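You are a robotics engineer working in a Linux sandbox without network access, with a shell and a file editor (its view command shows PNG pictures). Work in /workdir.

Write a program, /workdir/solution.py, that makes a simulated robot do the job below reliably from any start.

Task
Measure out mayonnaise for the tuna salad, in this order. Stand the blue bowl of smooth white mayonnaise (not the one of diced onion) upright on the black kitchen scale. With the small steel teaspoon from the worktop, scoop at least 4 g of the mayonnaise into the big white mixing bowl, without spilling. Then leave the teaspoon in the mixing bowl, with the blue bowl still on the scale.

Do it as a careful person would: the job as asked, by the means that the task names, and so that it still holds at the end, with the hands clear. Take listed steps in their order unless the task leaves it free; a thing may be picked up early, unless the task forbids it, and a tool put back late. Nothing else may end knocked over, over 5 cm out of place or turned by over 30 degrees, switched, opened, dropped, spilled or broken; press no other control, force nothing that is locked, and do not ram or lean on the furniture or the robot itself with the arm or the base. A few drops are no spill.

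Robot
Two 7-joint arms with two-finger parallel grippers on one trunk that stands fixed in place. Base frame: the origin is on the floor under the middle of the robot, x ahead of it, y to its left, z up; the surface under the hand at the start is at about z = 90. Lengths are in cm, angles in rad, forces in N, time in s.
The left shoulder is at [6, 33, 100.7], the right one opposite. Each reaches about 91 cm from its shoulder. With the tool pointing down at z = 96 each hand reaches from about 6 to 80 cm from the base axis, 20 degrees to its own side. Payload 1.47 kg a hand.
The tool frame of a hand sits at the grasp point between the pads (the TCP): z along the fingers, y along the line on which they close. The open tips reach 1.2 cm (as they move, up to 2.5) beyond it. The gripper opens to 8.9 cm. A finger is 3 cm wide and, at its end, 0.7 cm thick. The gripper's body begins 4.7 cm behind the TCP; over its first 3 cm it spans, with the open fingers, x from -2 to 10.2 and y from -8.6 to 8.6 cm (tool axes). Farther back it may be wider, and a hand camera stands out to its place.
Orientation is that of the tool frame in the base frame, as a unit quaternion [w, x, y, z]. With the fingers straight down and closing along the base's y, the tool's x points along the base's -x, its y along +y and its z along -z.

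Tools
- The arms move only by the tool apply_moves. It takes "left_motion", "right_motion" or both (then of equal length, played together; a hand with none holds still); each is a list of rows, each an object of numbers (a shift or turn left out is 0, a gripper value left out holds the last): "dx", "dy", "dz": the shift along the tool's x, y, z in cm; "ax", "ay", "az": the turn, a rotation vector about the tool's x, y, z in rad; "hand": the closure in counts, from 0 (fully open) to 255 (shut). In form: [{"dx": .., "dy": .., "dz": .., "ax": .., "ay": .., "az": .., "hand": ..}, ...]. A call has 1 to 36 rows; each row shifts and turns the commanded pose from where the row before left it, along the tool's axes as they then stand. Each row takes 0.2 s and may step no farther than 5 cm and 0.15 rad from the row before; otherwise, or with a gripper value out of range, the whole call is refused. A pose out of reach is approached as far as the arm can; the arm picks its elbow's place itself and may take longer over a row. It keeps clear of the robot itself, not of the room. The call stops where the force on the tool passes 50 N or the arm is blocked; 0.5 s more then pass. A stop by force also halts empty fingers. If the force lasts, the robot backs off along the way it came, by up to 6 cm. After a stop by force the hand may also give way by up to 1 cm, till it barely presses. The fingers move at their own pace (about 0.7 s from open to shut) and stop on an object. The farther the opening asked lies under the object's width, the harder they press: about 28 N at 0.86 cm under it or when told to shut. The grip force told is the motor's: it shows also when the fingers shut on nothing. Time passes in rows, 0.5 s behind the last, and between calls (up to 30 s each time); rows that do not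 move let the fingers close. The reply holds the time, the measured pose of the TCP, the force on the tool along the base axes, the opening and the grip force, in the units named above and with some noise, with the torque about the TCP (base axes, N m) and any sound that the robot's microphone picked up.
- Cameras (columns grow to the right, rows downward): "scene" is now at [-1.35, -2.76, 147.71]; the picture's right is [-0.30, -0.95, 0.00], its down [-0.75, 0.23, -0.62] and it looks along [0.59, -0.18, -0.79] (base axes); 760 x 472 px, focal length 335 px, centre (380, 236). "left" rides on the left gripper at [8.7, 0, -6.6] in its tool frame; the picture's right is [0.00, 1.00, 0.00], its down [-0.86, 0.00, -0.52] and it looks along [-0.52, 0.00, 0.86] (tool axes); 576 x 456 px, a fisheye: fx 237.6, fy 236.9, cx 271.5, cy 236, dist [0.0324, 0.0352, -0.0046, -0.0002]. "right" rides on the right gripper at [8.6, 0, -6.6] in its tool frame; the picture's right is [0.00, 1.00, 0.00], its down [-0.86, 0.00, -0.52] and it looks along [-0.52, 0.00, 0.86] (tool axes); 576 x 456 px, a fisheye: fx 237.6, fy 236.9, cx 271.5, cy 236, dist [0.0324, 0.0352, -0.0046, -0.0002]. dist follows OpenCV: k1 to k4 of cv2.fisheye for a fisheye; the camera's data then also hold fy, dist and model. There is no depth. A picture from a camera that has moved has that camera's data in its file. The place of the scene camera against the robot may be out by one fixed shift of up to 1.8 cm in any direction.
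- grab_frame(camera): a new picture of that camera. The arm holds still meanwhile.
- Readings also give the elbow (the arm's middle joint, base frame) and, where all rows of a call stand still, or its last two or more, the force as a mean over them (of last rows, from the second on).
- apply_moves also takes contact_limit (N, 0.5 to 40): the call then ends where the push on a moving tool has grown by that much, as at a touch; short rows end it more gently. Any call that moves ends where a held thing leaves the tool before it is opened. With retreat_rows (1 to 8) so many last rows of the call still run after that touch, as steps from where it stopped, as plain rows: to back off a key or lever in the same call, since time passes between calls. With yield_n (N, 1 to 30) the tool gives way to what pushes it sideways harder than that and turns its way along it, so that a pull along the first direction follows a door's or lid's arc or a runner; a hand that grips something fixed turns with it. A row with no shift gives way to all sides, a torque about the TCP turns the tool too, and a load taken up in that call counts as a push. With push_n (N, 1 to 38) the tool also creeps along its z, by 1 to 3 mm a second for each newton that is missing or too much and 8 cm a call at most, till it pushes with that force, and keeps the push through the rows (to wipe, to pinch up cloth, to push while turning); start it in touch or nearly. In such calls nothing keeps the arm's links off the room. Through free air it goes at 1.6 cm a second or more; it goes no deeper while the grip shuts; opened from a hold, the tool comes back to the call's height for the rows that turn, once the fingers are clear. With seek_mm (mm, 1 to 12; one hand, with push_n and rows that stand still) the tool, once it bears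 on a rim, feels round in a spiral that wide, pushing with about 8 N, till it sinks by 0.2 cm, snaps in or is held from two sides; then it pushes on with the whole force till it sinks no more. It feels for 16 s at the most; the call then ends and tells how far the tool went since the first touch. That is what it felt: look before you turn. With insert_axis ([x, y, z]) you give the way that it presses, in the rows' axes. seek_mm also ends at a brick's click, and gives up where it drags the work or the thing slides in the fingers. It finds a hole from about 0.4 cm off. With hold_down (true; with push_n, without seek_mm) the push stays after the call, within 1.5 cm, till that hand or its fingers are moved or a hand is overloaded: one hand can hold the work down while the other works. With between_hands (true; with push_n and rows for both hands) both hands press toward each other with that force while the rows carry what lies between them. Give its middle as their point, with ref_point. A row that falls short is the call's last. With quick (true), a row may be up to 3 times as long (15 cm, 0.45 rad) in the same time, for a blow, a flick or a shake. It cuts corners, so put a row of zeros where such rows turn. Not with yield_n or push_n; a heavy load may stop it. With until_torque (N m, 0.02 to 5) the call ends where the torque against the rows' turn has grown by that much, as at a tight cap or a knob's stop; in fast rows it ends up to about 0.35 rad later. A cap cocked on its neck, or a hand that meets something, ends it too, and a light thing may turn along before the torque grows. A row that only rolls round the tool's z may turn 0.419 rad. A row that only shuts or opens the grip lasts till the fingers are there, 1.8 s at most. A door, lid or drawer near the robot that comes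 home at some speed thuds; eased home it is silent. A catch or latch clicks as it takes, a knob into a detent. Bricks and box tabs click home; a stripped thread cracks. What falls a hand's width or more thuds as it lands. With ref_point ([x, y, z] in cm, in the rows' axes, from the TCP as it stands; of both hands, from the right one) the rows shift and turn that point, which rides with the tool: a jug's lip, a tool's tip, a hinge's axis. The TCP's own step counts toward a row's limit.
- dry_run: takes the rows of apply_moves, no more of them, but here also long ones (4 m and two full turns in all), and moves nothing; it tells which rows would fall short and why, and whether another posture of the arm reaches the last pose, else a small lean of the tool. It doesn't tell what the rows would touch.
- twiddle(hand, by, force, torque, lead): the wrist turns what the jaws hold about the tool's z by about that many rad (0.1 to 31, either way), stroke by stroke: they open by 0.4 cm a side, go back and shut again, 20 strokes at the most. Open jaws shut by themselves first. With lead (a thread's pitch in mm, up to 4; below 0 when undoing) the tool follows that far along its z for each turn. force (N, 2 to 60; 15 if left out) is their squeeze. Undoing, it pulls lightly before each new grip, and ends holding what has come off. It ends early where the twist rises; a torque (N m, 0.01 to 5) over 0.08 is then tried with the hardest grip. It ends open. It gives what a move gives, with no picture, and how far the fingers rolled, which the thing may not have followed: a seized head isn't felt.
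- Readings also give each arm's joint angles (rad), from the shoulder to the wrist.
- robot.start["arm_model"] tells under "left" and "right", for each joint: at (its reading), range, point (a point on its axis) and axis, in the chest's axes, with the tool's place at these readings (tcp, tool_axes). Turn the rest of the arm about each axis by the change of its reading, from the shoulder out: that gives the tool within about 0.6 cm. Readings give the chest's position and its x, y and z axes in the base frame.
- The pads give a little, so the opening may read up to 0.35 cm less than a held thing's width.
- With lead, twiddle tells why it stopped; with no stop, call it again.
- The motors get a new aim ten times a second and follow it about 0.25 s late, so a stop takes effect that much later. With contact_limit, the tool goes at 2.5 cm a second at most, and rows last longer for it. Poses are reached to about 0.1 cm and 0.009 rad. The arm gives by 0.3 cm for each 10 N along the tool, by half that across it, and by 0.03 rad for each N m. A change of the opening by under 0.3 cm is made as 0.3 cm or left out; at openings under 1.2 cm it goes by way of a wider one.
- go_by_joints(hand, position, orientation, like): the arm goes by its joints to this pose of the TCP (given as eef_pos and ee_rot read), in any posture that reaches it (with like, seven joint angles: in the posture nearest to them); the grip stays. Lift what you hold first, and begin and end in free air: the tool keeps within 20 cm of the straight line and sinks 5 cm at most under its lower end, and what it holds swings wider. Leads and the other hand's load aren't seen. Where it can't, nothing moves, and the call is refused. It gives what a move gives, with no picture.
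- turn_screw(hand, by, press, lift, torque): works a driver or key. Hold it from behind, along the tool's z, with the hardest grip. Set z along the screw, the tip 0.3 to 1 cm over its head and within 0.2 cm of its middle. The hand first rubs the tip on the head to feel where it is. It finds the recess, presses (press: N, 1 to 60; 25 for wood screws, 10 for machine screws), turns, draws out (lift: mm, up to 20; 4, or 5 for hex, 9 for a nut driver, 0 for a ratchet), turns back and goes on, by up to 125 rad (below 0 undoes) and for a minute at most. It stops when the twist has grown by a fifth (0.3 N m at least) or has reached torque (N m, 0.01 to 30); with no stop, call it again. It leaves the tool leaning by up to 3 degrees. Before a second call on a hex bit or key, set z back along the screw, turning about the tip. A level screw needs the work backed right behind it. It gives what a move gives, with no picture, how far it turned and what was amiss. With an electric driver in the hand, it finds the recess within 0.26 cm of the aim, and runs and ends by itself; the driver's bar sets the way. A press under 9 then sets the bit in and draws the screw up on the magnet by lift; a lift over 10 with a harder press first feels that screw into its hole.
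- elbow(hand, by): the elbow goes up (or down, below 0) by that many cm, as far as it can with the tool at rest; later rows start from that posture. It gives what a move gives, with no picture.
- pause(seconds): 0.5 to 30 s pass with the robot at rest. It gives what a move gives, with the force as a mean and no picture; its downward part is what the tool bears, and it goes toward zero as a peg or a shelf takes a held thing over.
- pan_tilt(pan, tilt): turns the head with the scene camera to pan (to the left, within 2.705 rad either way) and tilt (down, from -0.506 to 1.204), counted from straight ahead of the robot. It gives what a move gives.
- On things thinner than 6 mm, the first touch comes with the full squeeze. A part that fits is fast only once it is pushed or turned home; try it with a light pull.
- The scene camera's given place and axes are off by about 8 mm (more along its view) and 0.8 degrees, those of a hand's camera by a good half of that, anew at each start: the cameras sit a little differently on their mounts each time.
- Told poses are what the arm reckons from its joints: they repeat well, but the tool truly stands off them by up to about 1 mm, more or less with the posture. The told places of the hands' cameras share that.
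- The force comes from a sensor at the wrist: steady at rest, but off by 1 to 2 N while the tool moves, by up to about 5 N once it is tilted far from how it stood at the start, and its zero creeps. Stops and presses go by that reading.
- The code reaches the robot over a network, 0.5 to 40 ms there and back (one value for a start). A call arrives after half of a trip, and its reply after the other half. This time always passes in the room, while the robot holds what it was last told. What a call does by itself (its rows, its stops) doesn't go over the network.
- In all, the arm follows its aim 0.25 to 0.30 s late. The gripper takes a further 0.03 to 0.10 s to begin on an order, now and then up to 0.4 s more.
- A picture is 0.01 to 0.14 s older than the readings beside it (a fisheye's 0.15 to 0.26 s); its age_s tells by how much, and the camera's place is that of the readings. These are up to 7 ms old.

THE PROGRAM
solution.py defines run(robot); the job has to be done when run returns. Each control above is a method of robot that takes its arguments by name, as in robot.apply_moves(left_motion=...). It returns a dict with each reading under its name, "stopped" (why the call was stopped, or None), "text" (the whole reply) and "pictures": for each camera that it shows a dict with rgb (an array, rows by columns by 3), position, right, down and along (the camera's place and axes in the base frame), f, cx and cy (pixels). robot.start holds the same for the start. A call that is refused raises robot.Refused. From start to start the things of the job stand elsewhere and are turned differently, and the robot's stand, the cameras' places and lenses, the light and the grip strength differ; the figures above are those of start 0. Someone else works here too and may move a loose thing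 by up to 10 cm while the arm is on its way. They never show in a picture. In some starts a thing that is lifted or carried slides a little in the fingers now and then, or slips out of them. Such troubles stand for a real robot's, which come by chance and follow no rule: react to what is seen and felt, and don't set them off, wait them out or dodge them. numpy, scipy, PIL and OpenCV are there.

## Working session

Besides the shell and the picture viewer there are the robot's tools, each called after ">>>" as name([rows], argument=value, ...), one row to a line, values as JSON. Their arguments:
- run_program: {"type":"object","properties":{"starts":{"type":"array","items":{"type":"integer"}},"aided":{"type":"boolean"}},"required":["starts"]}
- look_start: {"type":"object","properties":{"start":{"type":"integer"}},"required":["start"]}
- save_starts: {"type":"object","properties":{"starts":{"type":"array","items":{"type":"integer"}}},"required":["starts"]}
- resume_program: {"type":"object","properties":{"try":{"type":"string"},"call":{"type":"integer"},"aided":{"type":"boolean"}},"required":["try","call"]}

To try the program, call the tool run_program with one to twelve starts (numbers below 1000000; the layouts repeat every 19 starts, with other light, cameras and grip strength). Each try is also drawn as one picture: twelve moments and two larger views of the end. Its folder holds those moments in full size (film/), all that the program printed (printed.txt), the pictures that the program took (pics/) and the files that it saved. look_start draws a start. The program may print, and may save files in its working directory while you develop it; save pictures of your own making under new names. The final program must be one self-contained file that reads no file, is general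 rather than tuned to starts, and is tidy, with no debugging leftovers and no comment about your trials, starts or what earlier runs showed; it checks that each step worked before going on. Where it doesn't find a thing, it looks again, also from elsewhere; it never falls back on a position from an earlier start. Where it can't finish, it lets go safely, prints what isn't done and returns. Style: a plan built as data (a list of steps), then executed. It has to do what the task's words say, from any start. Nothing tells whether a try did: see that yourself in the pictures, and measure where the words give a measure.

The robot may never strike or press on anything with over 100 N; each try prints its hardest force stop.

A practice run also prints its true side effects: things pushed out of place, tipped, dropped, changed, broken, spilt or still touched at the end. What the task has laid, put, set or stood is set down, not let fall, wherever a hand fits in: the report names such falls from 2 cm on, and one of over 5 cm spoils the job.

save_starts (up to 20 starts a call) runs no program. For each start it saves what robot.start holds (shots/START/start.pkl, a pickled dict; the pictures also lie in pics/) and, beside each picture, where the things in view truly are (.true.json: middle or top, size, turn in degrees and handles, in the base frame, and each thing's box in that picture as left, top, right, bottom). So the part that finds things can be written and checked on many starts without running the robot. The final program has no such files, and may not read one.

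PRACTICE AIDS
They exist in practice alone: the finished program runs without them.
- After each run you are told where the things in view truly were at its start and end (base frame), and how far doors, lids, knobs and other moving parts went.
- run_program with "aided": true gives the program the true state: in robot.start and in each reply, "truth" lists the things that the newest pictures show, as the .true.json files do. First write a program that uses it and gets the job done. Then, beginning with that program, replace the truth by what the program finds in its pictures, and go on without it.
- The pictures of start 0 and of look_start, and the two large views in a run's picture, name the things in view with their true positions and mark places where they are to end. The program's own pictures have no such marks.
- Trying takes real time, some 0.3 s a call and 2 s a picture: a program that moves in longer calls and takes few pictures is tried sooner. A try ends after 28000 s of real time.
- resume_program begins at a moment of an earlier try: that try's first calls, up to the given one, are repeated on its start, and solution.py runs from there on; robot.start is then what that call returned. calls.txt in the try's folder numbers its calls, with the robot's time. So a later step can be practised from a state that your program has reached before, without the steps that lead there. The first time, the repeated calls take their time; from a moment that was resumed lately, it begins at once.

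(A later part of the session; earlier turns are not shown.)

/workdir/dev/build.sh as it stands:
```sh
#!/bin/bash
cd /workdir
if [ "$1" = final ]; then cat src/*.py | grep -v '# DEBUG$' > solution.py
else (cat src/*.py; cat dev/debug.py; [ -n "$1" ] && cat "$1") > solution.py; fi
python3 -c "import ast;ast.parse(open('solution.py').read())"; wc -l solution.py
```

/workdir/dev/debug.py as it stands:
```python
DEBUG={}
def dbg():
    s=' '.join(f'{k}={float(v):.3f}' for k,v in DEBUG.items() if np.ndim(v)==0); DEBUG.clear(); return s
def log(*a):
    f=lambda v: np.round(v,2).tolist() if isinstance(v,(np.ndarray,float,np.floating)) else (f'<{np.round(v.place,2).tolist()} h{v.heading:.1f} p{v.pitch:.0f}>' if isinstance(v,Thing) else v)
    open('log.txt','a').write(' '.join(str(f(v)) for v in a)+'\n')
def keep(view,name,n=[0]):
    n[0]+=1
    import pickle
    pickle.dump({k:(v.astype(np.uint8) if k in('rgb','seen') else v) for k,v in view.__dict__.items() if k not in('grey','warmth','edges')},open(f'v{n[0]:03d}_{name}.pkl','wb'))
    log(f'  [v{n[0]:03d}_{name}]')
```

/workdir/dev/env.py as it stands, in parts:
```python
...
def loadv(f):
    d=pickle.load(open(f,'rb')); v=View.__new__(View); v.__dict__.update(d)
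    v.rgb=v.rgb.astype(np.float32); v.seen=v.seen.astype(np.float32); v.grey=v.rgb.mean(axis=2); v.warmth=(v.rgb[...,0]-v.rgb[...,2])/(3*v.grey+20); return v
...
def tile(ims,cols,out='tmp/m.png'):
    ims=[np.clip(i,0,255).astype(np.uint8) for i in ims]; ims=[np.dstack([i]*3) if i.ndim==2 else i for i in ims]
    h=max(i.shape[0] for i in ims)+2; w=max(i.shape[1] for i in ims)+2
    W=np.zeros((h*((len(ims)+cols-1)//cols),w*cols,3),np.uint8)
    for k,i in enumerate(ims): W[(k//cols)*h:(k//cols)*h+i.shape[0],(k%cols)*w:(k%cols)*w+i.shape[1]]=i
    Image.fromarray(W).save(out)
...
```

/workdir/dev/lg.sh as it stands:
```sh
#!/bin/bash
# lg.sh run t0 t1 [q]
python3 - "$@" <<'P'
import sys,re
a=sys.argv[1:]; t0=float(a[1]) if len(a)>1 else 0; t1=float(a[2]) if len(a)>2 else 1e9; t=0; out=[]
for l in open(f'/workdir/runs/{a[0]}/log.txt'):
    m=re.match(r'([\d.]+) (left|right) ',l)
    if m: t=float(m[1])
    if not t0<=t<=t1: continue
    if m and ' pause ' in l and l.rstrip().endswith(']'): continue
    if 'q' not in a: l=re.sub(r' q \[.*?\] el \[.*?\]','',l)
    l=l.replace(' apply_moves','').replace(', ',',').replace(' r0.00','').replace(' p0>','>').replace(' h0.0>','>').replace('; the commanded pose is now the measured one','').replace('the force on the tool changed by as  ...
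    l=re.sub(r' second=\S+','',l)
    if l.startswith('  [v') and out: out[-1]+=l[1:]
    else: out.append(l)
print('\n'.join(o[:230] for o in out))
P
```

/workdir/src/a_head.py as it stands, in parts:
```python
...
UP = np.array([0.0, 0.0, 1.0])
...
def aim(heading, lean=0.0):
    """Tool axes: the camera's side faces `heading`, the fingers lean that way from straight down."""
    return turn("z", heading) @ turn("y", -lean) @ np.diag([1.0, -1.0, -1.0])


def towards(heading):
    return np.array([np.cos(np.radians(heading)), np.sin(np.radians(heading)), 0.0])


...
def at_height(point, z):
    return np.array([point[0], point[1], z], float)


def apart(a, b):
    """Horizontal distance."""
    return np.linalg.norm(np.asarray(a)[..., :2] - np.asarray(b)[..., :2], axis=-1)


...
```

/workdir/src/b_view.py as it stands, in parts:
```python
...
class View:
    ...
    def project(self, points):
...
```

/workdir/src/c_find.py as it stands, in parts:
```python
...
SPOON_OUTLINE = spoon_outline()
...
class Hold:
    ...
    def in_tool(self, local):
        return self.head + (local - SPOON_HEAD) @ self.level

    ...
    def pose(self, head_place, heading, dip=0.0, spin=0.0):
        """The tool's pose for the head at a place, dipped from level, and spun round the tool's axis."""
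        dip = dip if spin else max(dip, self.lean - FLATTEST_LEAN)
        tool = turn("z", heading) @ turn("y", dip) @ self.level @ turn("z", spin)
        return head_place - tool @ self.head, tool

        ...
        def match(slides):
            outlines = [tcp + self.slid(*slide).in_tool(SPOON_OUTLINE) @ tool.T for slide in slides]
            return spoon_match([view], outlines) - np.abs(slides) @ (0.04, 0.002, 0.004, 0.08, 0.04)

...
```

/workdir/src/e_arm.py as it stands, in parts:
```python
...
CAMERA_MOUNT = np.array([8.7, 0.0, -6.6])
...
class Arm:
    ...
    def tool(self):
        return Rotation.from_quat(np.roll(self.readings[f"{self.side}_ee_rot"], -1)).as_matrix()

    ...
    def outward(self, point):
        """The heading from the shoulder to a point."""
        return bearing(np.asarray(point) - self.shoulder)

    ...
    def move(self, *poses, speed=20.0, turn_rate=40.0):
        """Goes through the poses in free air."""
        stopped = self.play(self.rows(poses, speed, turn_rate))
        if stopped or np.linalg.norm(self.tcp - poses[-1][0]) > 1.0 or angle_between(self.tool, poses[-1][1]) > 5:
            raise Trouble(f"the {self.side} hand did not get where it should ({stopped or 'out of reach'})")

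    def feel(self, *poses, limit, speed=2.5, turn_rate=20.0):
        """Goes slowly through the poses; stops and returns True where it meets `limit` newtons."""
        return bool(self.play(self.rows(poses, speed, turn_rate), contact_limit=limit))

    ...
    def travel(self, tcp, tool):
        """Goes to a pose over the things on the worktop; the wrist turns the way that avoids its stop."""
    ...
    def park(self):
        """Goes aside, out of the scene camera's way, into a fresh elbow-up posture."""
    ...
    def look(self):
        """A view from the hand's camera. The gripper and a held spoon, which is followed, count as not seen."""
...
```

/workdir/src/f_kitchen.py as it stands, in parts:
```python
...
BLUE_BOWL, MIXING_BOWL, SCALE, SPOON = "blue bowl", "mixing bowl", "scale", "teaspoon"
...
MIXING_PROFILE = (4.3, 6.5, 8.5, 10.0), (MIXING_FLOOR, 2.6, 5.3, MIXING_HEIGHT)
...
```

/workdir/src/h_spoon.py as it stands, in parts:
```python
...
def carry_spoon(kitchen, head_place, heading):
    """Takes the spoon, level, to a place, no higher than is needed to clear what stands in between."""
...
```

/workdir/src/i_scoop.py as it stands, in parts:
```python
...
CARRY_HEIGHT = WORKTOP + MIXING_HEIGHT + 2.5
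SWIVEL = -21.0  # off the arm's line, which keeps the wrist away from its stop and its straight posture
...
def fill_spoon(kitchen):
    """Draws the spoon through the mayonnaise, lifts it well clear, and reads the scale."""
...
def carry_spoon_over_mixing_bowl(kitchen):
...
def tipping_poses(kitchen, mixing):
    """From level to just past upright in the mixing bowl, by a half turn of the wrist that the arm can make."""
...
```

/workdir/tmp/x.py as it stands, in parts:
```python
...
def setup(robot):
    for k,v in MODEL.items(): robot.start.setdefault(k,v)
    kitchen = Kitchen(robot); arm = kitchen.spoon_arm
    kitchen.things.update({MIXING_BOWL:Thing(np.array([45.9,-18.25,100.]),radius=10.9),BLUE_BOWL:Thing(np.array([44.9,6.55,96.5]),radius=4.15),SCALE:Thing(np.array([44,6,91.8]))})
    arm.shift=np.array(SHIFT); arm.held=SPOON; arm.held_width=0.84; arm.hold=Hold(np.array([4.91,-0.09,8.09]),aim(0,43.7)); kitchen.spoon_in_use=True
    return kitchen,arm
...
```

```bash
cd /workdir; dev/lg.sh 018_start17 110 199 q | cut -c1-230; cat runs/018_start17/printed.txt | head -5
```

```text
  [v019_left]
   hold [-0.0,2.6,0.6,0.0,0.0] 0.67 0.4 [4.54,-0.13,8.49] 46.89
spot mixing bowl <[49.15,-35.3,100.0]> score=0.634 edge=1.958
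tipping 2.3 -21.0
116.3 L[48.35,-28.66,106.97] F [-0.2,0.0,-1.9] w 0.81 q [0.83,0.45,0.13,1.52,0.82,0.44,2.06] el [17.0,20.0,125.0]
121.5 L[48.38,-28.75,107.94] F [-0.2,0.6,0.6] w 0.76 q [0.83,0.45,0.13,1.51,0.82,0.44,2.06] el [17.0,20.0,125.0]
126.7 L[48.4,-28.71,107.91] F [0.7,0.5,0.8] w 0.76 q [0.82,0.45,0.13,1.51,0.82,0.43,2.06] el [17.0,20.0,125.0]
133.2 L[42.45,-23.67,104.15] F [0.1,0.0,-1.6] w 0.76 q [0.33,0.3,0.69,1.85,0.4,0.36,-0.77] el [17.0,26.0,127.0] [v020_left]
   hold [-1.3,7.8,0.0,0.0,0.0] 0.46 0.0 [2.86,-0.13,8.14] 54.69
spot mixing bowl <[49.3,-35.35,100.0]> score=0.685 edge=2.043
dollop 7.49
139.0 L[46.74,9.46,101.31] F [-0.5,-0.2,-1.6] w 0.76 q [0.02,-0.4,0.34,2.55,1.47,0.63,-1.76] el [-1.0,31.0,130.0] [v021_left]
   hold [-0.3,-2.0,0.3,0.0,-0.06] 0.48 0.41 [2.89,-0.11,7.76] 52.69
spot blue bowl <[55.05,-3.5,96.5]> score=0.184 grain=0.036 bright=197.641 blue=0.238 edge=0.117
spot scale <[53.7,-3.9,91.8] h-3.8> score=0.465 edge=1.000
weight 204 best3=0.948 gap3=0.160
142.6 L[52.94,-0.19,107.35] F [0.1,-0.1,-0.1] w 0.76 q [0.14,0.49,0.73,1.18,-0.32,1.62,-0.21] el [23.0,27.0,125.0] [v022_left]
   hold [0.3,-0.6,-0.3,-0.05,0.03] 0.54 0.4 [3.09,-0.1,7.98] 52.09
spot blue bowl <[55.17,-3.87,96.5]> score=0.141 grain=0.045 bright=163.370 blue=0.219 edge=0.127
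spot scale <[53.85,-3.8,91.8]> score=0.411 edge=1.234
weight 204 best3=0.906 gap3=0.152
150.9 L[50.95,2.63,100.74] F [-0.6,-0.3,-1.8] w 0.76 q [-0.21,-0.17,0.74,2.33,1.45,0.46,-1.66] el [6.0,29.0,130.0]
152.4 L[50.79,3.1,104.99] F [-0.4,0.1,-2.2] w 0.76 q [-0.22,-0.27,0.69,2.3,1.33,0.56,-1.51] el [3.0,29.0,130.0] [v023_left]
   hold [0.05,0.6,-0.6,0.0,0.06] 0.63 0.58 [3.06,-0.09,8.07] 52.69
spot scale <[54.1,-3.8,91.8] h-1.1> score=0.665 edge=1.217
weight 200 best3=0.971 gap3=0.169
157.5 L[45.29,-23.86,104.9] F [0.0,0.1,-1.9] w 0.76 q [0.26,0.36,0.76,1.83,0.59,0.24,-1.0] el [18.0,26.0,127.0] [v024_left]
   hold [-0.25,1.4,0.0,-0.1,0.0] 0.61 0.32 [2.69,-0.09,8.02] 54.09
spot mixing bowl <[49.15,-35.35,100.0]> score=0.624 edge=1.922
tipping 2.3 -21.0
165.1 L[48.31,-28.92,105.8] F [-0.1,0.0,-1.4] w 0.76 q [0.94,0.5,-0.03,1.42,0.66,0.57,2.25] el [17.0,18.0,124.0]
171.4 L[48.31,-28.94,105.78] F [0.1,0.1,-1.6] w 0.69 q [0.91,0.5,0.01,1.43,0.64,0.56,2.26] el [17.0,18.0,124.0]
176.4 L[48.3,-28.97,109.23] F [-0.3,0.3,-0.9] w 0.0 q [0.95,0.48,-0.05,1.36,0.62,0.63,2.31] el [17.0,18.0,124.0] stopped in row 17 (left hand): the held thing left the tool
177.8 L[48.31,-28.97,109.22] F [-0.1,-0.1,-1.4] w 8.83 q [0.94,0.48,-0.05,1.36,0.62,0.63,2.31] el [17.0,18.0,124.0]
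179.6 L[47.84,-29.24,108.46] F [0.3,0.0,-0.6] w 8.83 q [0.92,0.9,-0.06,0.51,0.3,1.36,2.1] el [22.0,12.0,115.0]
TROUBLE the left hand did not get where it should (out of reach)
TROUBLE the teaspoon has to be picked up again
180.8 L[45.3,-25.5,112.89] F [0.2,-0.1,-0.8] w 8.83 q [0.88,0.59,0.04,0.91,0.23,1.27,2.1] el [19.0,17.0,122.0]
184.4 left go_by_joints [27.97,48.05,119.95] F [-0.1,-0.2,0.2] w 8.83 q [-0.69,-0.8,0.0,2.09,0.09,1.61,-0.32] el [-8.0,22.0,125.0]
187.8 R[49.42,-6.54,105.61] F [0.0,0.1,0.2] w 8.88 q [-0.53,-0.54,0.96,2.28,0.79,0.68,-0.56] el [-3.0,-23.0,127.0] [v025_right]
spot scale <[53.7,-3.85,91.8] h-0.4> score=0.620 edge=1.193
spot blue bowl <[55.2,-3.99,96.5]> score=0.162 grain=0.026 bright=189.827 blue=0.218 edge=0.108
spot scale <[53.7,-3.85,91.8] h-0.4> score=0.610 edge=1.193
weight 200 best3=0.946 gap3=0.168
190.5 R[49.46,-6.6,112.98] F [0.2,0.3,0.2] w 8.88 q [-0.54,-0.56,0.86,2.12,0.7,0.87,-0.49] el [-3.0,-23.0,127.0]
193.1 right go_by_joints [25.08,-49.95,120.0] F [-0.1,0.1,0.0] w 8.88 q [-0.81,-0.83,-0.02,2.09,0.11,1.64,-0.46] el [-6.0,-20.0,124.0]
193.9 L[27.99,48.04,119.99] F [-0.3,-0.2,0.4] w 8.83 q [-0.69,-0.8,0.0,2.09,0.09,1.61,-0.32] el [-8.0,22.0,125.0]
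198.8 L[45.73,-27.32,105.34] F [-0.4,0.2,-0.8] w 8.83 q [-1.39,-0.71,2.02,1.41,0.91,0.85,-0.47] el [7.0,12.0,121.0]
While trying to scoop at least 4 g of mayonnaise into the mixing bowl: the left hand did not get where it should (out of reach).
While trying to scoop at least 4 g of mayonnaise into the mixing bowl: the teaspoon has to be picked up again.
While trying to pick up the teaspoon: the fingers cannot get at the teaspoon.
While trying to pick up the teaspoon: the fingers cannot get at the teaspoon.
While trying to pick up the teaspoon: the fingers cannot get at the teaspoon.
```

View /workdir/runs/018_start17/film.png

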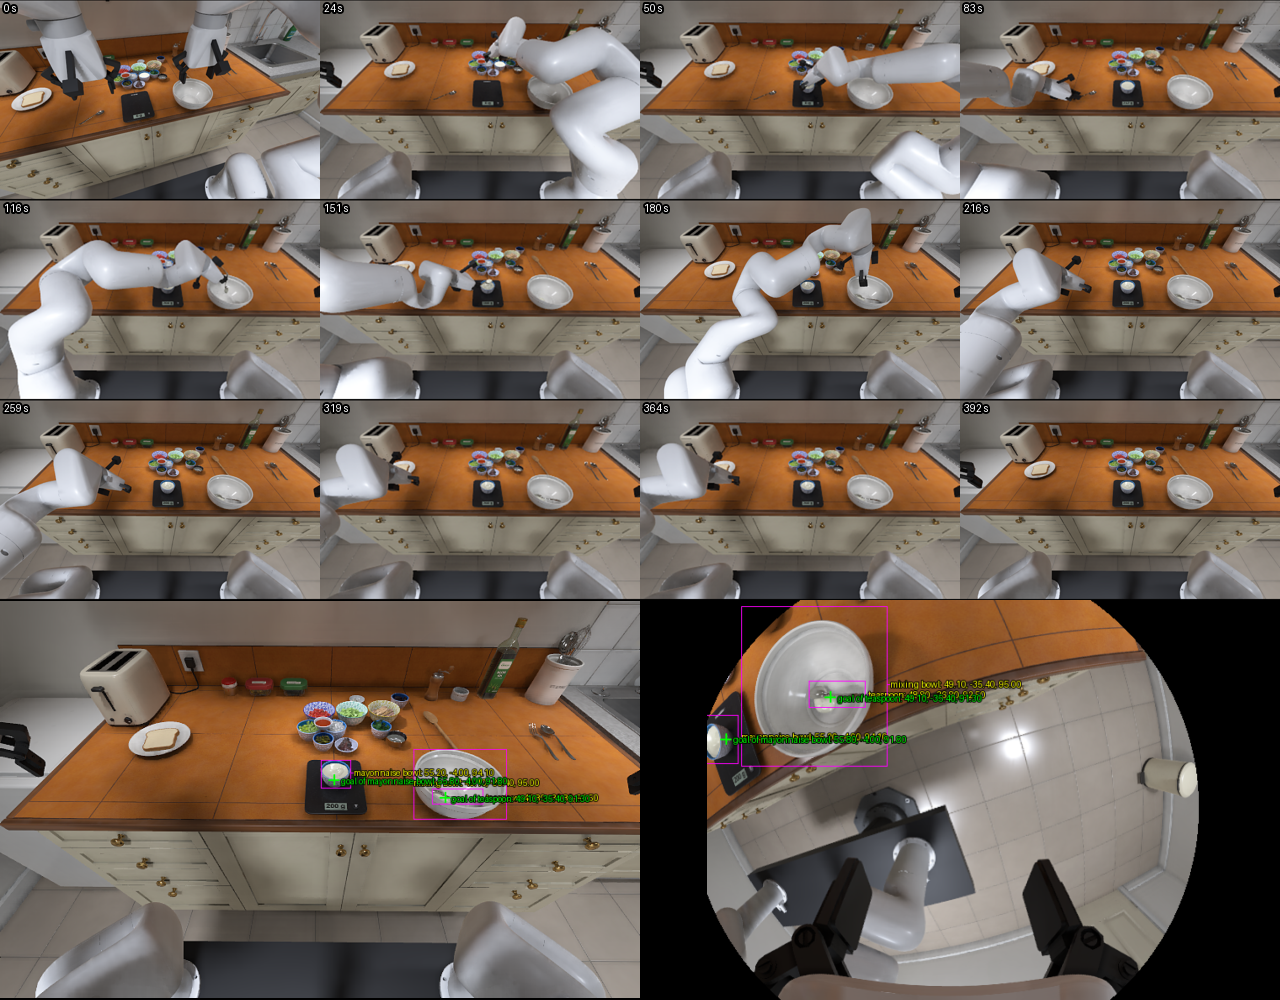

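```bash
cd /workdir; cat dev/m11.py dev/x2.py tmp/r.py dev/inhand.py dev/show.py; ls runs/017_start11 | head -30 | tr '\n' ' '
```

```text
MODEL={'arm_model': {'left': {'at': [0.82205, -0.20577, -0.16232, 1.6071, -0.03351, 1.73835, -2.48448], 'range': [[-3.05433, 3.05433], [-2.02458, 2.05949], [-3.05433, 3.05433], [-0.05236, 3.15905], [-3.05433, 3.05433], [-1.65806, 3.10669], [-3.05433, 3.05433]], 'point': [[6.0, 33.0, 0.0], [6.0, 33.0, 0.0], [1.92, 37.39, 28.68], [6.0, 34.25, 29.74], [31.87, 14.6, 43.07], [31.87, 14.6, 43.07], [37.88, 9.96, 33.36]], 'axis': [[0.0, 0.0, -1.0], [0.7325, 0.6808, 0.0], [0.1392, -0.1497, -0.9789], [0.6151, 0.7877, -0.033], [-0.7806, 0.6026, -0.1661], [0.6111, 0.7916, 0.0001], [0.0005, -0.0004, 1.0]], 'slides': [False, False, False, False, False, False, False], 'tcp': [37.88, 9.97, 18.38], 'tool_axes': [[-1.0, 0.0003, 0.0005], [0.0003, 1.0, 0.0004], [-0.0005, 0.0004, -1.0]]}, 'right': {'at': [1.26676, -0.45012, -0.50667, 1.75091, -0.21799, 1.78582, -2.38482], 'range': [[-3.05433, 3.05433], [-2.02458, 2.05949], [-3.05433, 3.05433], [-0.05236, 3.15905], [-3.05433, 3.05433], [-1.65806, 3.10669], [-3.05433, 3.05433]], 'point': [[6.0, -33.0, 0.0], [6.0, -33.0, 0.0], [2.18, -45.16, 26.38], [5.85, -41.98, 28.38], [30.17, -21.34, 43.07], [30.17, -21.34, 43.07], [35.7, -16.13, 33.36]], 'axis': [[0.0, 0.0, 1.0], [-0.9541, 0.2994, 0.0], [-0.1302, -0.4151, 0.9004], [-0.7035, 0.6786, 0.2111], [0.7107, 0.6705, 0.213], [-0.6862, 0.7274, -0.0002], [-0.0001, -0.0004, -1.0]], 'slides': [False, False, False, False, False, False, False], 'tcp': [35.7, -16.14, 18.38], 'tool_axes': [[-1.0, 0.0004, 0.0001], [0.0004, 1.0, -0.0004], [-0.0001, -0.0004, -1.0]]}}, 'chest position': [-0.01, 0.0, 100.7], 'chest axes': [[1.0, -0.0002, 0.0], [0.0002, 1.0, 0.0], [0.0, 0.0,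 1.0]]}
SHIFT=[0.3, -0.3, -0.18]
def setup(robot):
    for k,v in MODEL.items(): robot.start.setdefault(k,v)
    kitchen = Kitchen(robot); arm = kitchen.spoon_arm
    kitchen.things.update({MIXING_BOWL:Thing(np.array([45.9,-18.25,100.]),radius=10.9),BLUE_BOWL:Thing(np.array([44.9,6.55,96.5]),radius=4.15),SCALE:Thing(np.array([44,6,91.8]))})
    arm.shift=np.array(SHIFT); arm.held=SPOON; arm.held_width=0.84; arm.hold=Hold(np.array([4.91,-0.09,8.09]),aim(0,43.7)); kitchen.spoon_in_use=True
    return kitchen,arm
def tip(kitchen,tilt):
    arm=kitchen.spoon_arm; mixing=kitchen.things[MIXING_BOWL]; outward = arm.outward(mixing.place)
    spot = mixing.place - 2.3 * towards(outward) + 1.2 * towards(outward + 90)
    poses = [arm.hold.pose(at_height(spot, CARRY_HEIGHT - 4.2 * s), outward-20, (2 * arm.hold.lean - tilt) * s, -180 * s) for s in np.linspace(0, 1, 10)]
    arm.move(*poses, speed=10.0); return poses
def shake(arm,a,n):
    u, d = (dict(zip(("dx", "dy", "dz"), map(float, rise * arm.tool[2]))) for rise in (a, -a))
    print(arm.play([u, d] * n + [{}] * 3, quick=True),arm.readings['time_s'])
def refill(kitchen):
    arm=kitchen.spoon_arm; heading = scooping_heading(kitchen)
    carry_spoon(kitchen, kitchen.things[BLUE_BOWL].place + 6 * UP, heading)
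    arm.move(scoop_stroke(kitchen)[0], speed=12.0)
    arm.feel(*scoop_stroke(kitchen), limit=4, speed=2.0, turn_rate=17.0)
    carry_spoon(kitchen, kitchen.things[BLUE_BOWL].place + 6 * UP, heading)
    view = arm.look(); scale = kitchen.spot_again(SCALE, view); print('g',read_scale(view, scale)); dbg()
def run(robot):
    kitchen,arm=setup(robot)
    for k in range(3):
        poses=tip(kitchen,92); arm.look()
        for a,n in ((10,2),(14,2),(14,4)): shake(arm,a,n); arm.look()
        arm.move(*poses[-2::-1], speed=10.0); arm.look()
        if k<2: refill(kitchen)
def shake(arm,vec,n):
    u, d = (dict(zip(("dx", "dy", "dz"), map(float, s * np.asarray(vec) @ arm.tool))) for s in (1, -1))
    t=arm.readings['time_s']; print(arm.play([u, d] * n + [{}] * 2, quick=True),round(arm.readings['time_s']-t,1),end='; ')
def run(robot):
    kitchen,arm=setup(robot)
    for k in range(3):
        poses=tip(kitchen,100); arm.look()
        for i in range(3): shake(arm,(0,0,14),8); arm.look()
        arm.move(*poses[-2::-1], speed=10.0); arm.look()
        if k<2: refill(kitchen)
import sys
args=sys.argv[1:]
exec(open('/workdir/dev/env.py').read())
ims=[]
for d in args:
    for f in sorted(glob.glob(f'/workdir/runs/{d}/v*_left.pkl')):
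        v=loadv(f)
        if 0.3<v.opening<1.2:
            im=np.ascontiguousarray(v.rgb[110:260,232:312]).astype(np.uint8); im=cv2.resize(im,None,fx=1.1,fy=1.1)
            cv2.putText(im,d.split('start')[1]+':'+f[-12:-9],(3,12),0,0.4,(0,255,0),1); ims.append(im)
tile(ims,17)
# show.py rundir cols scale n1 n2 ... [m]  -> tmp/m.png ; m = tint mask
import sys
args=sys.argv[1:]
exec(open('/workdir/dev/env.py').read())
d,cols,sc=args[0],int(args[1]),float(args[2]); m='m' in args
ims=[]
for n in args[3:]:
    if n=='m': continue
    f=glob.glob(f'/workdir/runs/{d}/v{int(n):03d}_*.pkl')[0]; v=loadv(f); im=v.rgb.copy()
    if m: im[...,0]+=(1-v.seen)*70
    im=np.clip(cv2.resize(im,None,fx=sc,fy=sc,interpolation=cv2.INTER_AREA if sc<1 else cv2.INTER_CUBIC),0,255).astype(np.uint8)
    cv2.putText(im,n,(3,15),0,0.5,(0,255,0),1); ims.append(im)
tile(ims,cols)
calls.txt film film.png log.txt pics printed.txt solution.py v001_left.pkl v002_left.pkl v003_left.pkl v004_left.pkl v005_left.pkl v006_left.pkl v007_left.pkl v008_left.pkl v009_left.pkl v010_left.pkl v011_left.pkl v012_left.pkl v013_left.pkl v014_left.pkl v015_left.pkl v016_left.pkl v017_left.pkl 
```

```bash
cd /workdir && for r in 010_start11 011_start5 011_start6 012_start0 012_start1 012_start6 012_start11 018_start0 018_start3 018_start4 018_start7 018_start8 018_start17; do python3 - $r <<'P'
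import sys,re
o=[];last=None;lt=0
for l in open(f'/workdir/runs/{sys.argv[1]}/log.txt'):
    m=re.match(r'([\d.]+) left \S+ \[(.*?)\] F \[(.*?)\] w (\S+) q \[(.*?)\]',l)
    if not m: continue
    w=float(m[4]); q7=float(m[5].split(',')[-1]); t=float(m[1])
    if w<1.3 and (last is None or abs(w-last)>0.005): o.append(f"{t:.0f}:{w}{'S' if q7>1.2 or q7<-2.2 else ''}")
    last=w
print(sys.argv[1],' '.join(o))
P
done; grep -c . runs/018_start17/calls.txt; sed -n '95,104p' runs/018_start17/calls.txt | cut -c1-250
```

```text
010_start11 75:0.75 96:0.84
011_start5 98:0.74 124:0.86 169:0.82S 180:0.74
011_start6 158:0.78 183:0.85 234:0.81
012_start0 119:0.23 146:0.82S 168:0.23 192:0.0S
012_start1 174:0.84 216:0.79S 227:0.76
012_start6 86:0.81 87:0.0 114:0.81 115:0.0 143:0.78 145:0.0S 172:0.81 202:0.85 308:0.78
012_start11 83:0.75 113:0.84
018_start0 86:0.82 124:0.79S 130:0.73S 141:0.0 177:0.89 186:0.82 215:0.79S 220:0.73S 227:0.69
018_start3 118:0.04 144:0.0 169:0.85 178:0.0 215:0.88
018_start4 85:0.8S 116:0.84
018_start7 82:0.84S 118:0.8S 123:0.76S 136:0.72
018_start8 87:0.77S 120:0.83 157:0.0S
018_start17 85:0.85 116:0.81S 122:0.76S 171:0.69S 176:0.0S
267
95 157.5 s apply_moves
96 158.5 s pause
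97 158.5 s grab_frame
98 158.7 s dry_run
99 165.1 s apply_moves
100 171.4 s apply_moves
101 176.4 s apply_moves
102 177.8 s apply_moves
103 179.6 s apply_moves
104 179.6 s grab_frame
```

```bash
cd /workdir && cat > dev/x3.py <<'E'
def gap_to_wall(kitchen,tcp,tool):
    arm=kitchen.spoon_arm; pts=tcp+arm.hold.in_tool(SPOON_OUTLINE[0])@tool.T
    pts=pts[pts[:,2]<100]
    return (np.interp(pts[:,2]-90,MIXING_PROFILE[1],MIXING_PROFILE[0])-apart(pts,kitchen.things[MIXING_BOWL].place)).min()
def at_wall(kitchen,z,heading,gap,dip):
    arm=kitchen.spoon_arm; m=kitchen.things[MIXING_BOWL]
    r=6.0
    for _ in range(3):
        p=arm.hold.pose(at_height(m.place-r*towards(heading),z),heading,dip,-180); r+=gap_to_wall(kitchen,*p)-gap
    return p
def refill(kitchen):
    fill_spoon(kitchen); print('g',kitchen.weights[-1:])
def after(kitchen,poses):
    arm=kitchen.spoon_arm; m=kitchen.things[MIXING_BOWL]
    arm.move(*poses[::-1],speed=10.0); arm.look()
def peek(kitchen):
    r=kitchen.bowl_arm; m=kitchen.things[MIXING_BOWL]; tool=aim(70,55)
    r.travel(m.place-14*towards(90)+20*UP-tool@CAMERA_MOUNT,tool); r.look(); r.park()
E
cat > tmp/r.py <<'E'
def run(robot):
    kitchen,arm=setup(robot)
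    m=carry_spoon_over_mixing_bowl(kitchen); poses=tipping_poses(kitchen,m); arm.move(*poses,speed=10.0); arm.look()
    h=arm.outward(m.place)+SWIVEL; dip=arm.hold.lean-58
    arm.move(at_wall(kitchen,96.3,h,2.0,dip),speed=5.0); arm.look()
    print(arm.feel(at_wall(kitchen,96.3,h,0.0,dip),limit=2,speed=1.0),gap_to_wall(kitchen,*arm.pose)); arm.look()
    print(arm.feel(*[at_wall(kitchen,96.3,h-a,0.1,dip) for a in (5,10,15,20,25)],limit=3,speed=2.0))
    arm.move(at_wall(kitchen,96.3,h-30,2.5,dip),speed=3.0); arm.look()
    after(kitchen,poses)
    carry_spoon(kitchen,at_height(kitchen.things[BLUE_BOWL].place,CARRY_HEIGHT),-50); peek(kitchen)
E
cat dev/m11.py dev/x3.py tmp/r.py > tmp/x.py; dev/build.sh tmp/x.py
```

```text
1577 solution.py
```

>>> resume_program(try="014_start11", call=105)

```text
start 11: the program crashed; ended at 145 s after 0 calls; force stops 0; side effects: spilled 10 ml or g; teaspoon is still touched; something was spilt; picture: runs/019_start11/film.png
truly, at the start (base frame, cm): mayonnaise bowl middle [69.4, -3.5, 92.3], turned -90.0 degrees; kitchen scale pan top [45.8, 6.0, 91.8], turned -90.0 degrees; teaspoon middle [40.2, 22.0, 90.7], turned -7.0 degrees; mixing bowl middle [46.0, -18.0, 95.0], turned -90.0 degrees; kitchen scale middle [44.0, 6.0, 90.9], turned -90.0 degrees; kitchen scale tare button middle [35.4, 0.5, 91.9], slid to -0.0 (shut 0.0, open 0.2); gherkin piece middle [62.9, 9.1, 92.9], turned -108.0 degrees; gherkin bowl middle [63.5, 9.3, 92.0], turned -90.0 degrees; gherkin piece middle [64.5, 8.1, 92.6], turned -119.0 degrees; anchovy fillet middle [61.5, 0.9, 91.2], turned -91.0 degrees; anchovy fillet middle [62.4, 2.6, 91.4], turned -90.0 degrees; anchovy dish middle [62.9, 1.5, 91.1], turned -90.0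 degrees; anchovy fillet middle [62.9, 0.9, 91.2], turned -93.0 degrees; anchovy fillet middle [63.4, 2.8, 91.1], turned -90.0 degrees; anchovy fillet middle [63.3, 1.8, 91.3], turned -88.0 degrees; chilli sauce dish middle [69.2, 9.4, 95.7], turned -90.0 degrees
truly, at the end (base frame, cm): mayonnaise bowl middle [45.0, 6.5, 94.1], turned -89.0 degrees; kitchen scale pan top [45.8, 6.0, 91.8], turned -90.0 degrees; teaspoon middle [40.8, -11.1, 102.6], turned -53.0 degrees; mixing bowl middle [46.0, -18.0, 95.0], turned -90.0 degrees; kitchen scale tare button middle [35.4, 0.5, 91.9], slid to -0.0 (shut 0.0, open 0.2); kitchen scale middle [44.0, 6.0, 90.9], turned -90.0 degrees; anchovy fillet middle [60.1, 2.5, 91.3], turned -97.0 degrees; anchovy fillet middle [61.5, 0.9, 91.2], turned -91.0 degrees; anchovy fillet middle [62.1, -0.6, 90.7], turned -98.0 degrees; anchovy fillet middle [62.4, 2.6, 91.4], turned -90.0 degrees; anchovy dish middle [62.9, 1.5, 91.1], turned -90.0 degrees; anchovy fillet middle [62.9, 0.9, 91.2], turned -93.0 degrees; anchovy fillet middle [63.4, 0.6, 91.4], turned -90.0 degrees; anchovy fillet middle [63.6, 0.2, 90.9], turned -93.0 degrees; anchovy fillet middle [63.3, 1.8, 91.3], turned -88.0 degrees; anchovy fillet middle [63.4, 2.8, 91.1], turned -90.0 degrees
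truly, parts that move: kitchen scale tare button slides from 0 (shut) to 2 (open) mm: -0 at the start, -0 to -0 on the way, -0 at the end
Traceback (most recent call last):
  File "solution.py", line 1569, in run
    kitchen,arm=setup(robot)
                ^^^^^
NameError: name 'setup' is not defined
```

```bash
cd /workdir && sed -n '/^def setup/,/return kitchen,arm/p' dev/x2.py >> dev/x3.py; cat dev/m11.py dev/x3.py tmp/r.py > tmp/x.py; dev/build.sh tmp/x.py; grep -c SHIFT= dev/m11.py
```

```text
1583 solution.py
1
```

>>> resume_program(try="014_start11", call=105)

```text
start 11: the program ran to its end; ended at 187 s after 26 calls; force stops 0; side effects: spilled 10 ml or g; teaspoon is still touched; something was spilt; picture: runs/020_start11/film.png
truly, at the start (base frame, cm): mayonnaise bowl middle [69.4, -3.5, 92.3], turned -90.0 degrees; kitchen scale pan top [45.8, 6.0, 91.8], turned -90.0 degrees; teaspoon middle [40.2, 22.0, 90.7], turned -7.0 degrees; mixing bowl middle [46.0, -18.0, 95.0], turned -90.0 degrees; kitchen scale middle [44.0, 6.0, 90.9], turned -90.0 degrees; kitchen scale tare button middle [35.4, 0.5, 91.9], slid to -0.0 (shut 0.0, open 0.2); gherkin piece middle [62.9, 9.1, 92.9], turned -108.0 degrees; gherkin bowl middle [63.5, 9.3, 92.0], turned -90.0 degrees; gherkin piece middle [64.5, 8.1, 92.6], turned -119.0 degrees; anchovy fillet middle [61.5, 0.9, 91.2], turned -91.0 degrees; anchovy fillet middle [62.4, 2.6, 91.4], turned -90.0 degrees; anchovy dish middle [62.9, 1.5, 91.1], turned -90.0 degrees; anchovy fillet middle [62.9, 0.9, 91.2], turned -93.0 degrees; anchovy fillet middle [63.4, 2.8, 91.1], turned -90.0 degrees; anchovy fillet middle [63.3, 1.8, 91.3], turned -88.0 degrees; chilli sauce dish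 middle [69.2, 9.4, 95.7], turned -90.0 degrees
truly, at the end (base frame, cm): mayonnaise bowl middle [45.0, 6.5, 94.1], turned -89.0 degrees; kitchen scale pan top [45.8, 6.0, 91.8], turned -90.0 degrees; teaspoon middle [42.0, 10.1, 102.8], turned -51.0 degrees; mixing bowl middle [46.0, -18.0, 95.0], turned -90.0 degrees; kitchen scale middle [44.0, 6.0, 90.9], turned -90.0 degrees; kitchen scale tare button middle [35.4, 0.5, 91.9], slid to -0.0 (shut 0.0, open 0.2); gherkin piece middle [61.3, 10.1, 92.7], turned 34.0 degrees; gherkin piece middle [62.2, 10.6, 92.7], turned 126.0 degrees; gherkin piece middle [62.9, 9.1, 92.9], turned -108.0 degrees; gherkin piece middle [62.4, 9.1, 91.9], turned -96.0 degrees; gherkin piece middle [63.4, 11.3, 93.1], turned 54.0 degrees; gherkin piece middle [62.7, 7.1, 92.9], turned -19.0 degrees; anchovy fillet middle [60.1, 2.5, 91.3], turned -97.0 degrees; gherkin piece middle [63.1, 7.8, 92.8], turned -129.0 degrees; gherkin piece middle [63.2, 10.1, 92.0], turned -79.0 degrees; gherkin piece middle [63.9, 10.0, 92.8], turned -69.0 degrees
truly, parts that move: kitchen scale tare button slides from 0 (shut) to 2 (open) mm: -0 at the start, -0 to -0 on the way, -0 at the end
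False -0.08007376383526932
False
```

```bash
cd /workdir && python3 dev/show.py 020_start11 4 0.55 1 2 3 4 5 6 7; dev/lg.sh 020_start11 0 999 q | grep 'L\[' | cut -c1-140 | head -9
```

```text
146.7 L[40.71,-6.32,105.01] F [0.9,0.4,-0.1] w 0.84 q [0.04,-0.3,0.68,2.29,1.03,0.63,-1.24] el [1.0,30.0,130.0] [v001_left]
154.2 L[44.46,-11.59,106.93] F [1.4,0.7,-0.2] w 0.84 q [-0.13,-0.11,0.9,2.14,1.36,0.5,1.57] el [7.0,29.0,130.0] [v002_left]
156.8 L[43.23,-8.94,105.0] F [1.8,1.0,-0.3] w 0.84 q [-0.11,-0.2,0.83,2.26,1.53,0.57,1.42] el [4.0,29.0,130.0] [v003_left]
160.7 L[42.77,-7.0,104.9] F [1.5,0.5,-0.2] w 0.84 q [-0.14,-0.28,0.8,2.31,1.55,0.66,1.4] el [2.0,29.0,130.0] [v004_left]
165.4 L[47.65,-6.78,105.02] F [1.5,0.8,-0.3] w 0.84 q [-0.21,0.14,0.72,1.96,1.09,1.0,1.3] el [14.0,31.0,129.0]
167.0 L[48.14,-9.24,104.94] F [0.8,1.0,0.1] w 0.84 q [-0.15,0.26,0.73,1.85,0.98,1.0,1.33] el [18.0,31.0,128.0] [v005_left]
175.1 L[42.99,-6.73,105.11] F [1.3,0.4,-0.2] w 0.84 q [0.09,-0.2,0.61,2.22,0.96,0.63,-1.25] el [4.0,30.0,130.0] [v006_left]
179.4 L[39.11,13.77,105.03] F [1.1,0.2,-0.4] w 0.84 q [-0.02,-0.85,0.34,2.7,0.99,0.81,-1.16] el [-13.0,31.0,124.0]
```

View /workdir/tmp/m.png

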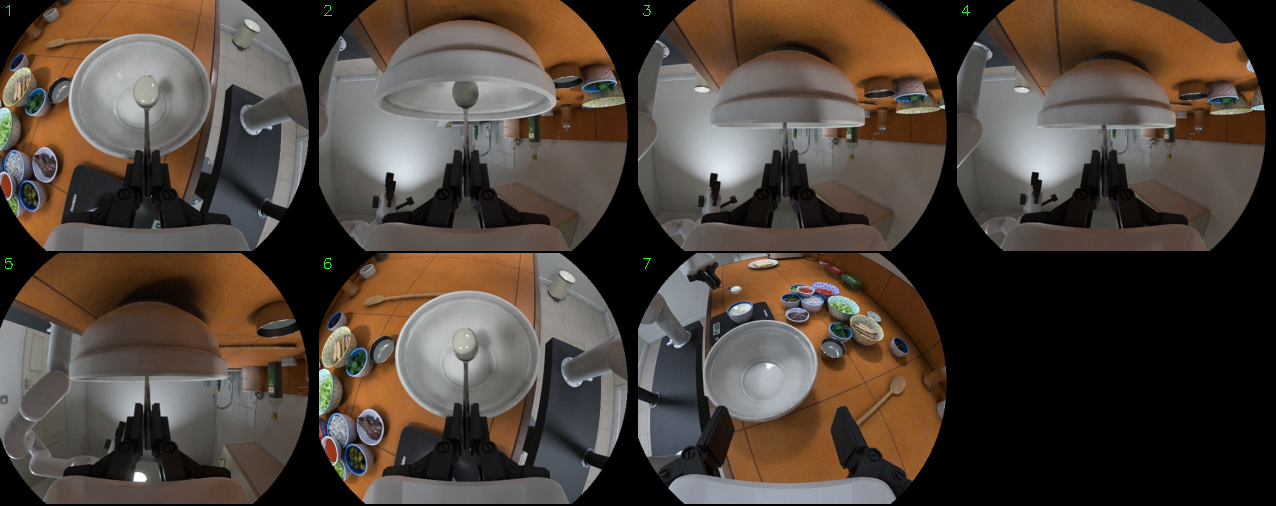

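```bash
cd /workdir && cat > tmp/r.py <<'E'
def run(robot):
    kitchen,arm=setup(robot)
    m=carry_spoon_over_mixing_bowl(kitchen); poses=tipping_poses(kitchen,m); arm.move(*poses,speed=10.0)
    r=kitchen.bowl_arm; tool=aim(45,65)
    r.travel(m.place+4*towards(110)-17*towards(45)+11*UP-tool@CAMERA_MOUNT,tool); r.look()
    h=arm.outward(m.place)+SWIVEL; dip=arm.hold.lean-62
    arm.move(at_wall(kitchen,96.3,h,0.5,dip),speed=5.0); r.look()
    print(arm.feel(at_wall(kitchen,96.3,h,-1.5,dip),limit=1.2,speed=0.5)); g=gap_to_wall(kitchen,*arm.pose); print(g); r.look()
    print(arm.feel(*[at_wall(kitchen,96.3,h-a,g+0.15,dip) for a in (5,10)],limit=3,speed=2.0)); r.look()
    print(arm.feel(*[at_wall(kitchen,96.3,h-a,g+0.15,dip) for a in (15,20,25)],limit=3,speed=2.0)); r.look()
    arm.move(at_wall(kitchen,96.3,h-30,2.5,dip),speed=3.0); r.look(); r.park()
    after(kitchen,poses)
E
cat dev/m11.py dev/x3.py tmp/r.py > tmp/x.py; dev/build.sh tmp/x.py
cat > dev/crop.py <<'E'
# crop.py rundir x y z halfpx scale n...  : crops round a 3D point
import sys
args=sys.argv[1:]
exec(open('/workdir/dev/env.py').read())
d=args[0]; p=np.array(list(map(float,args[1:4]))); h=int(args[4]); sc=float(args[5]); ims=[]
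for n in args[6:]:
    v=loadv(glob.glob(f'/workdir/runs/{d}/v{int(n):03d}_*.pkl')[0]); c=v.project(p)
    im=cv2.getRectSubPix(v.rgb.astype(np.uint8),(2*h,2*h),(float(c[0]),float(c[1]))); im=cv2.resize(im,None,fx=sc,fy=sc,interpolation=cv2.INTER_CUBIC)
    cv2.putText(im,n,(3,15),0,0.5,(0,255,0),1); ims.append(im)
tile(ims,max(1,int(1400//(2*h*sc))))
E
```

```text
1585 solution.py
```

>>> resume_program(try="014_start11", call=105)

```text
start 11: the program crashed; ended at 159 s after 6 calls; force stops 0; side effects: teaspoon is still touched; picture: runs/021_start11/film.png
truly, at the start (base frame, cm): mayonnaise bowl middle [69.4, -3.5, 92.3], turned -90.0 degrees; kitchen scale pan top [45.8, 6.0, 91.8], turned -90.0 degrees; teaspoon middle [40.2, 22.0, 90.7], turned -7.0 degrees; mixing bowl middle [46.0, -18.0, 95.0], turned -90.0 degrees; kitchen scale middle [44.0, 6.0, 90.9], turned -90.0 degrees; kitchen scale tare button middle [35.4, 0.5, 91.9], slid to -0.0 (shut 0.0, open 0.2); gherkin piece middle [62.9, 9.1, 92.9], turned -108.0 degrees; gherkin bowl middle [63.5, 9.3, 92.0], turned -90.0 degrees; gherkin piece middle [64.5, 8.1, 92.6], turned -119.0 degrees; anchovy fillet middle [61.5, 0.9, 91.2], turned -91.0 degrees; anchovy fillet middle [62.4, 2.6, 91.4], turned -90.0 degrees; anchovy dish middle [62.9, 1.5, 91.1], turned -90.0 degrees; anchovy fillet middle [62.9, 0.9, 91.2], turned -93.0 degrees; anchovy fillet middle [63.4, 2.8, 91.1], turned -90.0 degrees; anchovy fillet middle [63.3, 1.8, 91.3], turned -88.0 degrees; chilli sauce dish middle [69.2, 9.4, 95.7], turned -90.0 degrees
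truly, at the end (base frame, cm): mayonnaise bowl middle [45.0, 6.5, 94.1], turned -89.0 degrees; kitchen scale pan top [45.8, 6.0, 91.8], turned -90.0 degrees; teaspoon middle [45.2, -14.6, 102.7], turned -75.0 degrees; mixing bowl middle [46.0, -18.0, 95.0], turned -90.0 degrees; kitchen scale tare button middle [35.4, 0.5, 91.9], slid to -0.0 (shut 0.0, open 0.2); kitchen scale middle [44.0, 6.0, 90.9], turned -90.0 degrees; anchovy fillet middle [60.1, 2.5, 91.3], turned -97.0 degrees; anchovy fillet middle [62.1, -0.6, 90.7], turned -98.0 degrees; anchovy fillet middle [61.5, 0.9, 91.2], turned -91.0 degrees; steel cup middle [65.9, -15.9, 91.6], turned -90.0 degrees; anchovy fillet middle [63.6, 0.2, 90.9], turned -93.0 degrees; anchovy fillet middle [63.4, 0.6, 91.4], turned -90.0 degrees; anchovy dish middle [62.9, 1.5, 91.1], turned -90.0 degrees; anchovy fillet middle [62.9, 0.9, 91.2], turned -93.0 degrees; anchovy fillet middle [62.4, 2.6, 91.4], turned -90.0 degrees; anchovy fillet middle [63.3, 1.8, 91.3], turned -88.0 degrees
truly, parts that move: kitchen scale tare button slides from 0 (shut) to 2 (open) mm: -0 at the start, -0 to -0 on the way, -0 at the end
Traceback (most recent call last):
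  File "solution.py", line 1578, in run
    r.travel(m.place+4*towards(110)-17*towards(45)+11*UP-tool@CAMERA_MOUNT,tool); r.look()
    ~~~~~~~~^^^^^^^^^^^^^^^^^^^^^^^^^^^^^^^^^^^^^^^^^^^^^^^^^^^^^^^^^^^^^^^^^^^^
  File "solution.py", line 832, in travel
    self.move(*detour, above, (tcp, tool))
    ~~~~~~~~~^^^^^^^^^^^^^^^^^^^^^^^^^^^^^
  File "solution.py", line 790, in move
    raise Trouble(f"the {self.side} hand did not get where it should ({stopped or 'out of reach'})")
<run_path>.Trouble: the right hand did not get where it should (out of reach)
```

```bash
cd /workdir && python3 dev/crop.py 021_start11 45 -12 96 70 1.4 2 3 4 5 6 7 8
```

```text
Traceback (most recent call last):
  File "/workdir/dev/crop.py", line 7, in <module>
    v=loadv(glob.glob(f'/workdir/runs/{d}/v{int(n):03d}_*.pkl')[0]); c=v.project(p)
            ~~~~~~~~~~~~~~~~~~~~~~~~~~~~~~~~~~~~~~~~~~~~~~~~~~~^^^
IndexError: list index out of range
```

View /workdir/tmp/m.png

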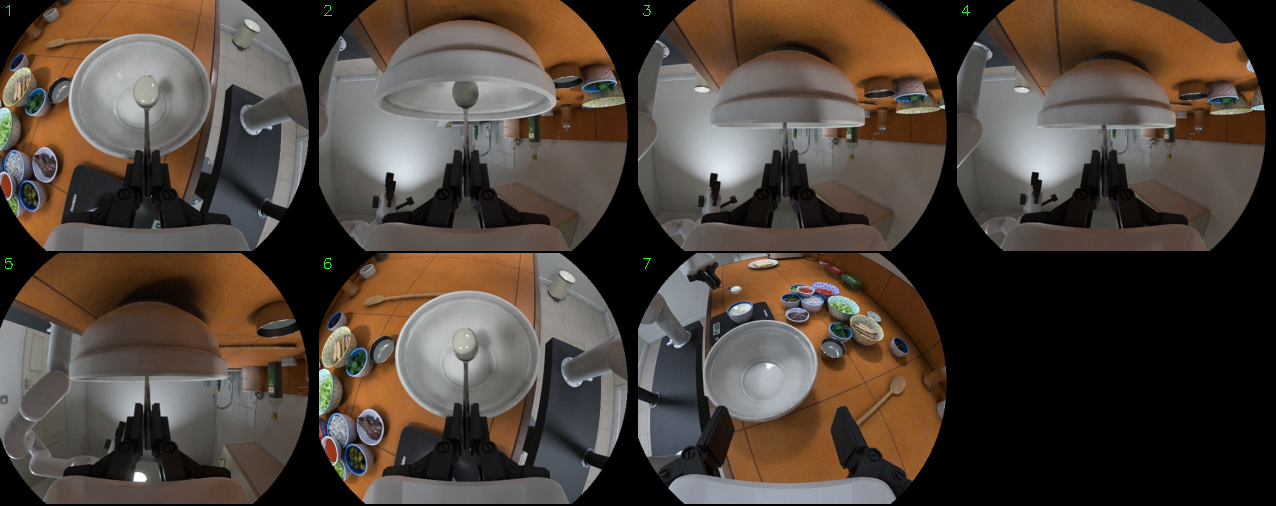

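```bash
cd /workdir && sed -i 's/tool=aim(45,65)/tool=aim(60,48)/; s/m.place+4\*towards(110)-17\*towards(45)+11\*UP/m.place+(3,-12,13)/' tmp/r.py; cat dev/m11.py dev/x3.py tmp/r.py > tmp/x.py; dev/build.sh tmp/x.py
```

```text
1585 solution.py
```

>>> resume_program(try="014_start11", call=105)

```text
start 11: the program ran to its end; ended at 186 s after 28 calls; force stops 0; side effects: spilled 10 ml or g; teaspoon is still touched; something was spilt; picture: runs/022_start11/film.png
truly, at the start (base frame, cm): mayonnaise bowl middle [69.4, -3.5, 92.3], turned -90.0 degrees; kitchen scale pan top [45.8, 6.0, 91.8], turned -90.0 degrees; teaspoon middle [40.2, 22.0, 90.7], turned -7.0 degrees; mixing bowl middle [46.0, -18.0, 95.0], turned -90.0 degrees; kitchen scale middle [44.0, 6.0, 90.9], turned -90.0 degrees; kitchen scale tare button middle [35.4, 0.5, 91.9], slid to -0.0 (shut 0.0, open 0.2); gherkin piece middle [62.9, 9.1, 92.9], turned -108.0 degrees; gherkin bowl middle [63.5, 9.3, 92.0], turned -90.0 degrees; gherkin piece middle [64.5, 8.1, 92.6], turned -119.0 degrees; anchovy fillet middle [61.5, 0.9, 91.2], turned -91.0 degrees; anchovy fillet middle [62.4, 2.6, 91.4], turned -90.0 degrees; anchovy dish middle [62.9, 1.5, 91.1], turned -90.0 degrees; anchovy fillet middle [62.9, 0.9, 91.2], turned -93.0 degrees; anchovy fillet middle [63.4, 2.8, 91.1], turned -90.0 degrees; anchovy fillet middle [63.3, 1.8, 91.3], turned -88.0 degrees; chilli sauce dish middle [69.2, 9.4, 95.7], turned -90.0 degrees
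truly, at the end (base frame, cm): mayonnaise bowl middle [45.0, 6.5, 94.1], turned -89.0 degrees; kitchen scale pan top [45.8, 6.0, 91.8], turned -90.0 degrees; teaspoon middle [44.3, -11.2, 102.7], turned -74.0 degrees; mixing bowl middle [46.0, -18.0, 95.0], turned -90.0 degrees; kitchen scale tare button middle [35.4, 0.5, 91.9], slid to -0.0 (shut 0.0, open 0.2); kitchen scale middle [44.0, 6.0, 90.9], turned -90.0 degrees; anchovy fillet middle [60.1, 2.5, 91.3], turned -97.0 degrees; anchovy fillet middle [61.5, 0.9, 91.2], turned -91.0 degrees; anchovy fillet middle [62.1, -0.6, 90.7], turned -98.0 degrees; anchovy fillet middle [62.4, 2.6, 91.4], turned -90.0 degrees; anchovy dish middle [62.9, 1.5, 91.1], turned -90.0 degrees; anchovy fillet middle [62.9, 0.9, 91.2], turned -93.0 degrees; anchovy fillet middle [63.4, 0.6, 91.4], turned -90.0 degrees; anchovy fillet middle [63.6, 0.2, 90.9], turned -93.0 degrees; anchovy fillet middle [63.3, 1.8, 91.3], turned -88.0 degrees; anchovy fillet middle [63.4, 2.8, 91.1], turned -90.0 degrees
truly, parts that move: kitchen scale tare button slides from 0 (shut) to 2 (open) mm: -0 at the start, -0 to -0 on the way, -0 at the end
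True
-0.7978876018685161
False
False
```

```bash
cd /workdir; ls runs | tail -4; python3 dev/crop.py 022_start11 45 -12 96 70 1.4 2 3 4 5 6 7 8
```

```text
019_start11
020_start11
021_start11
022_start11
```

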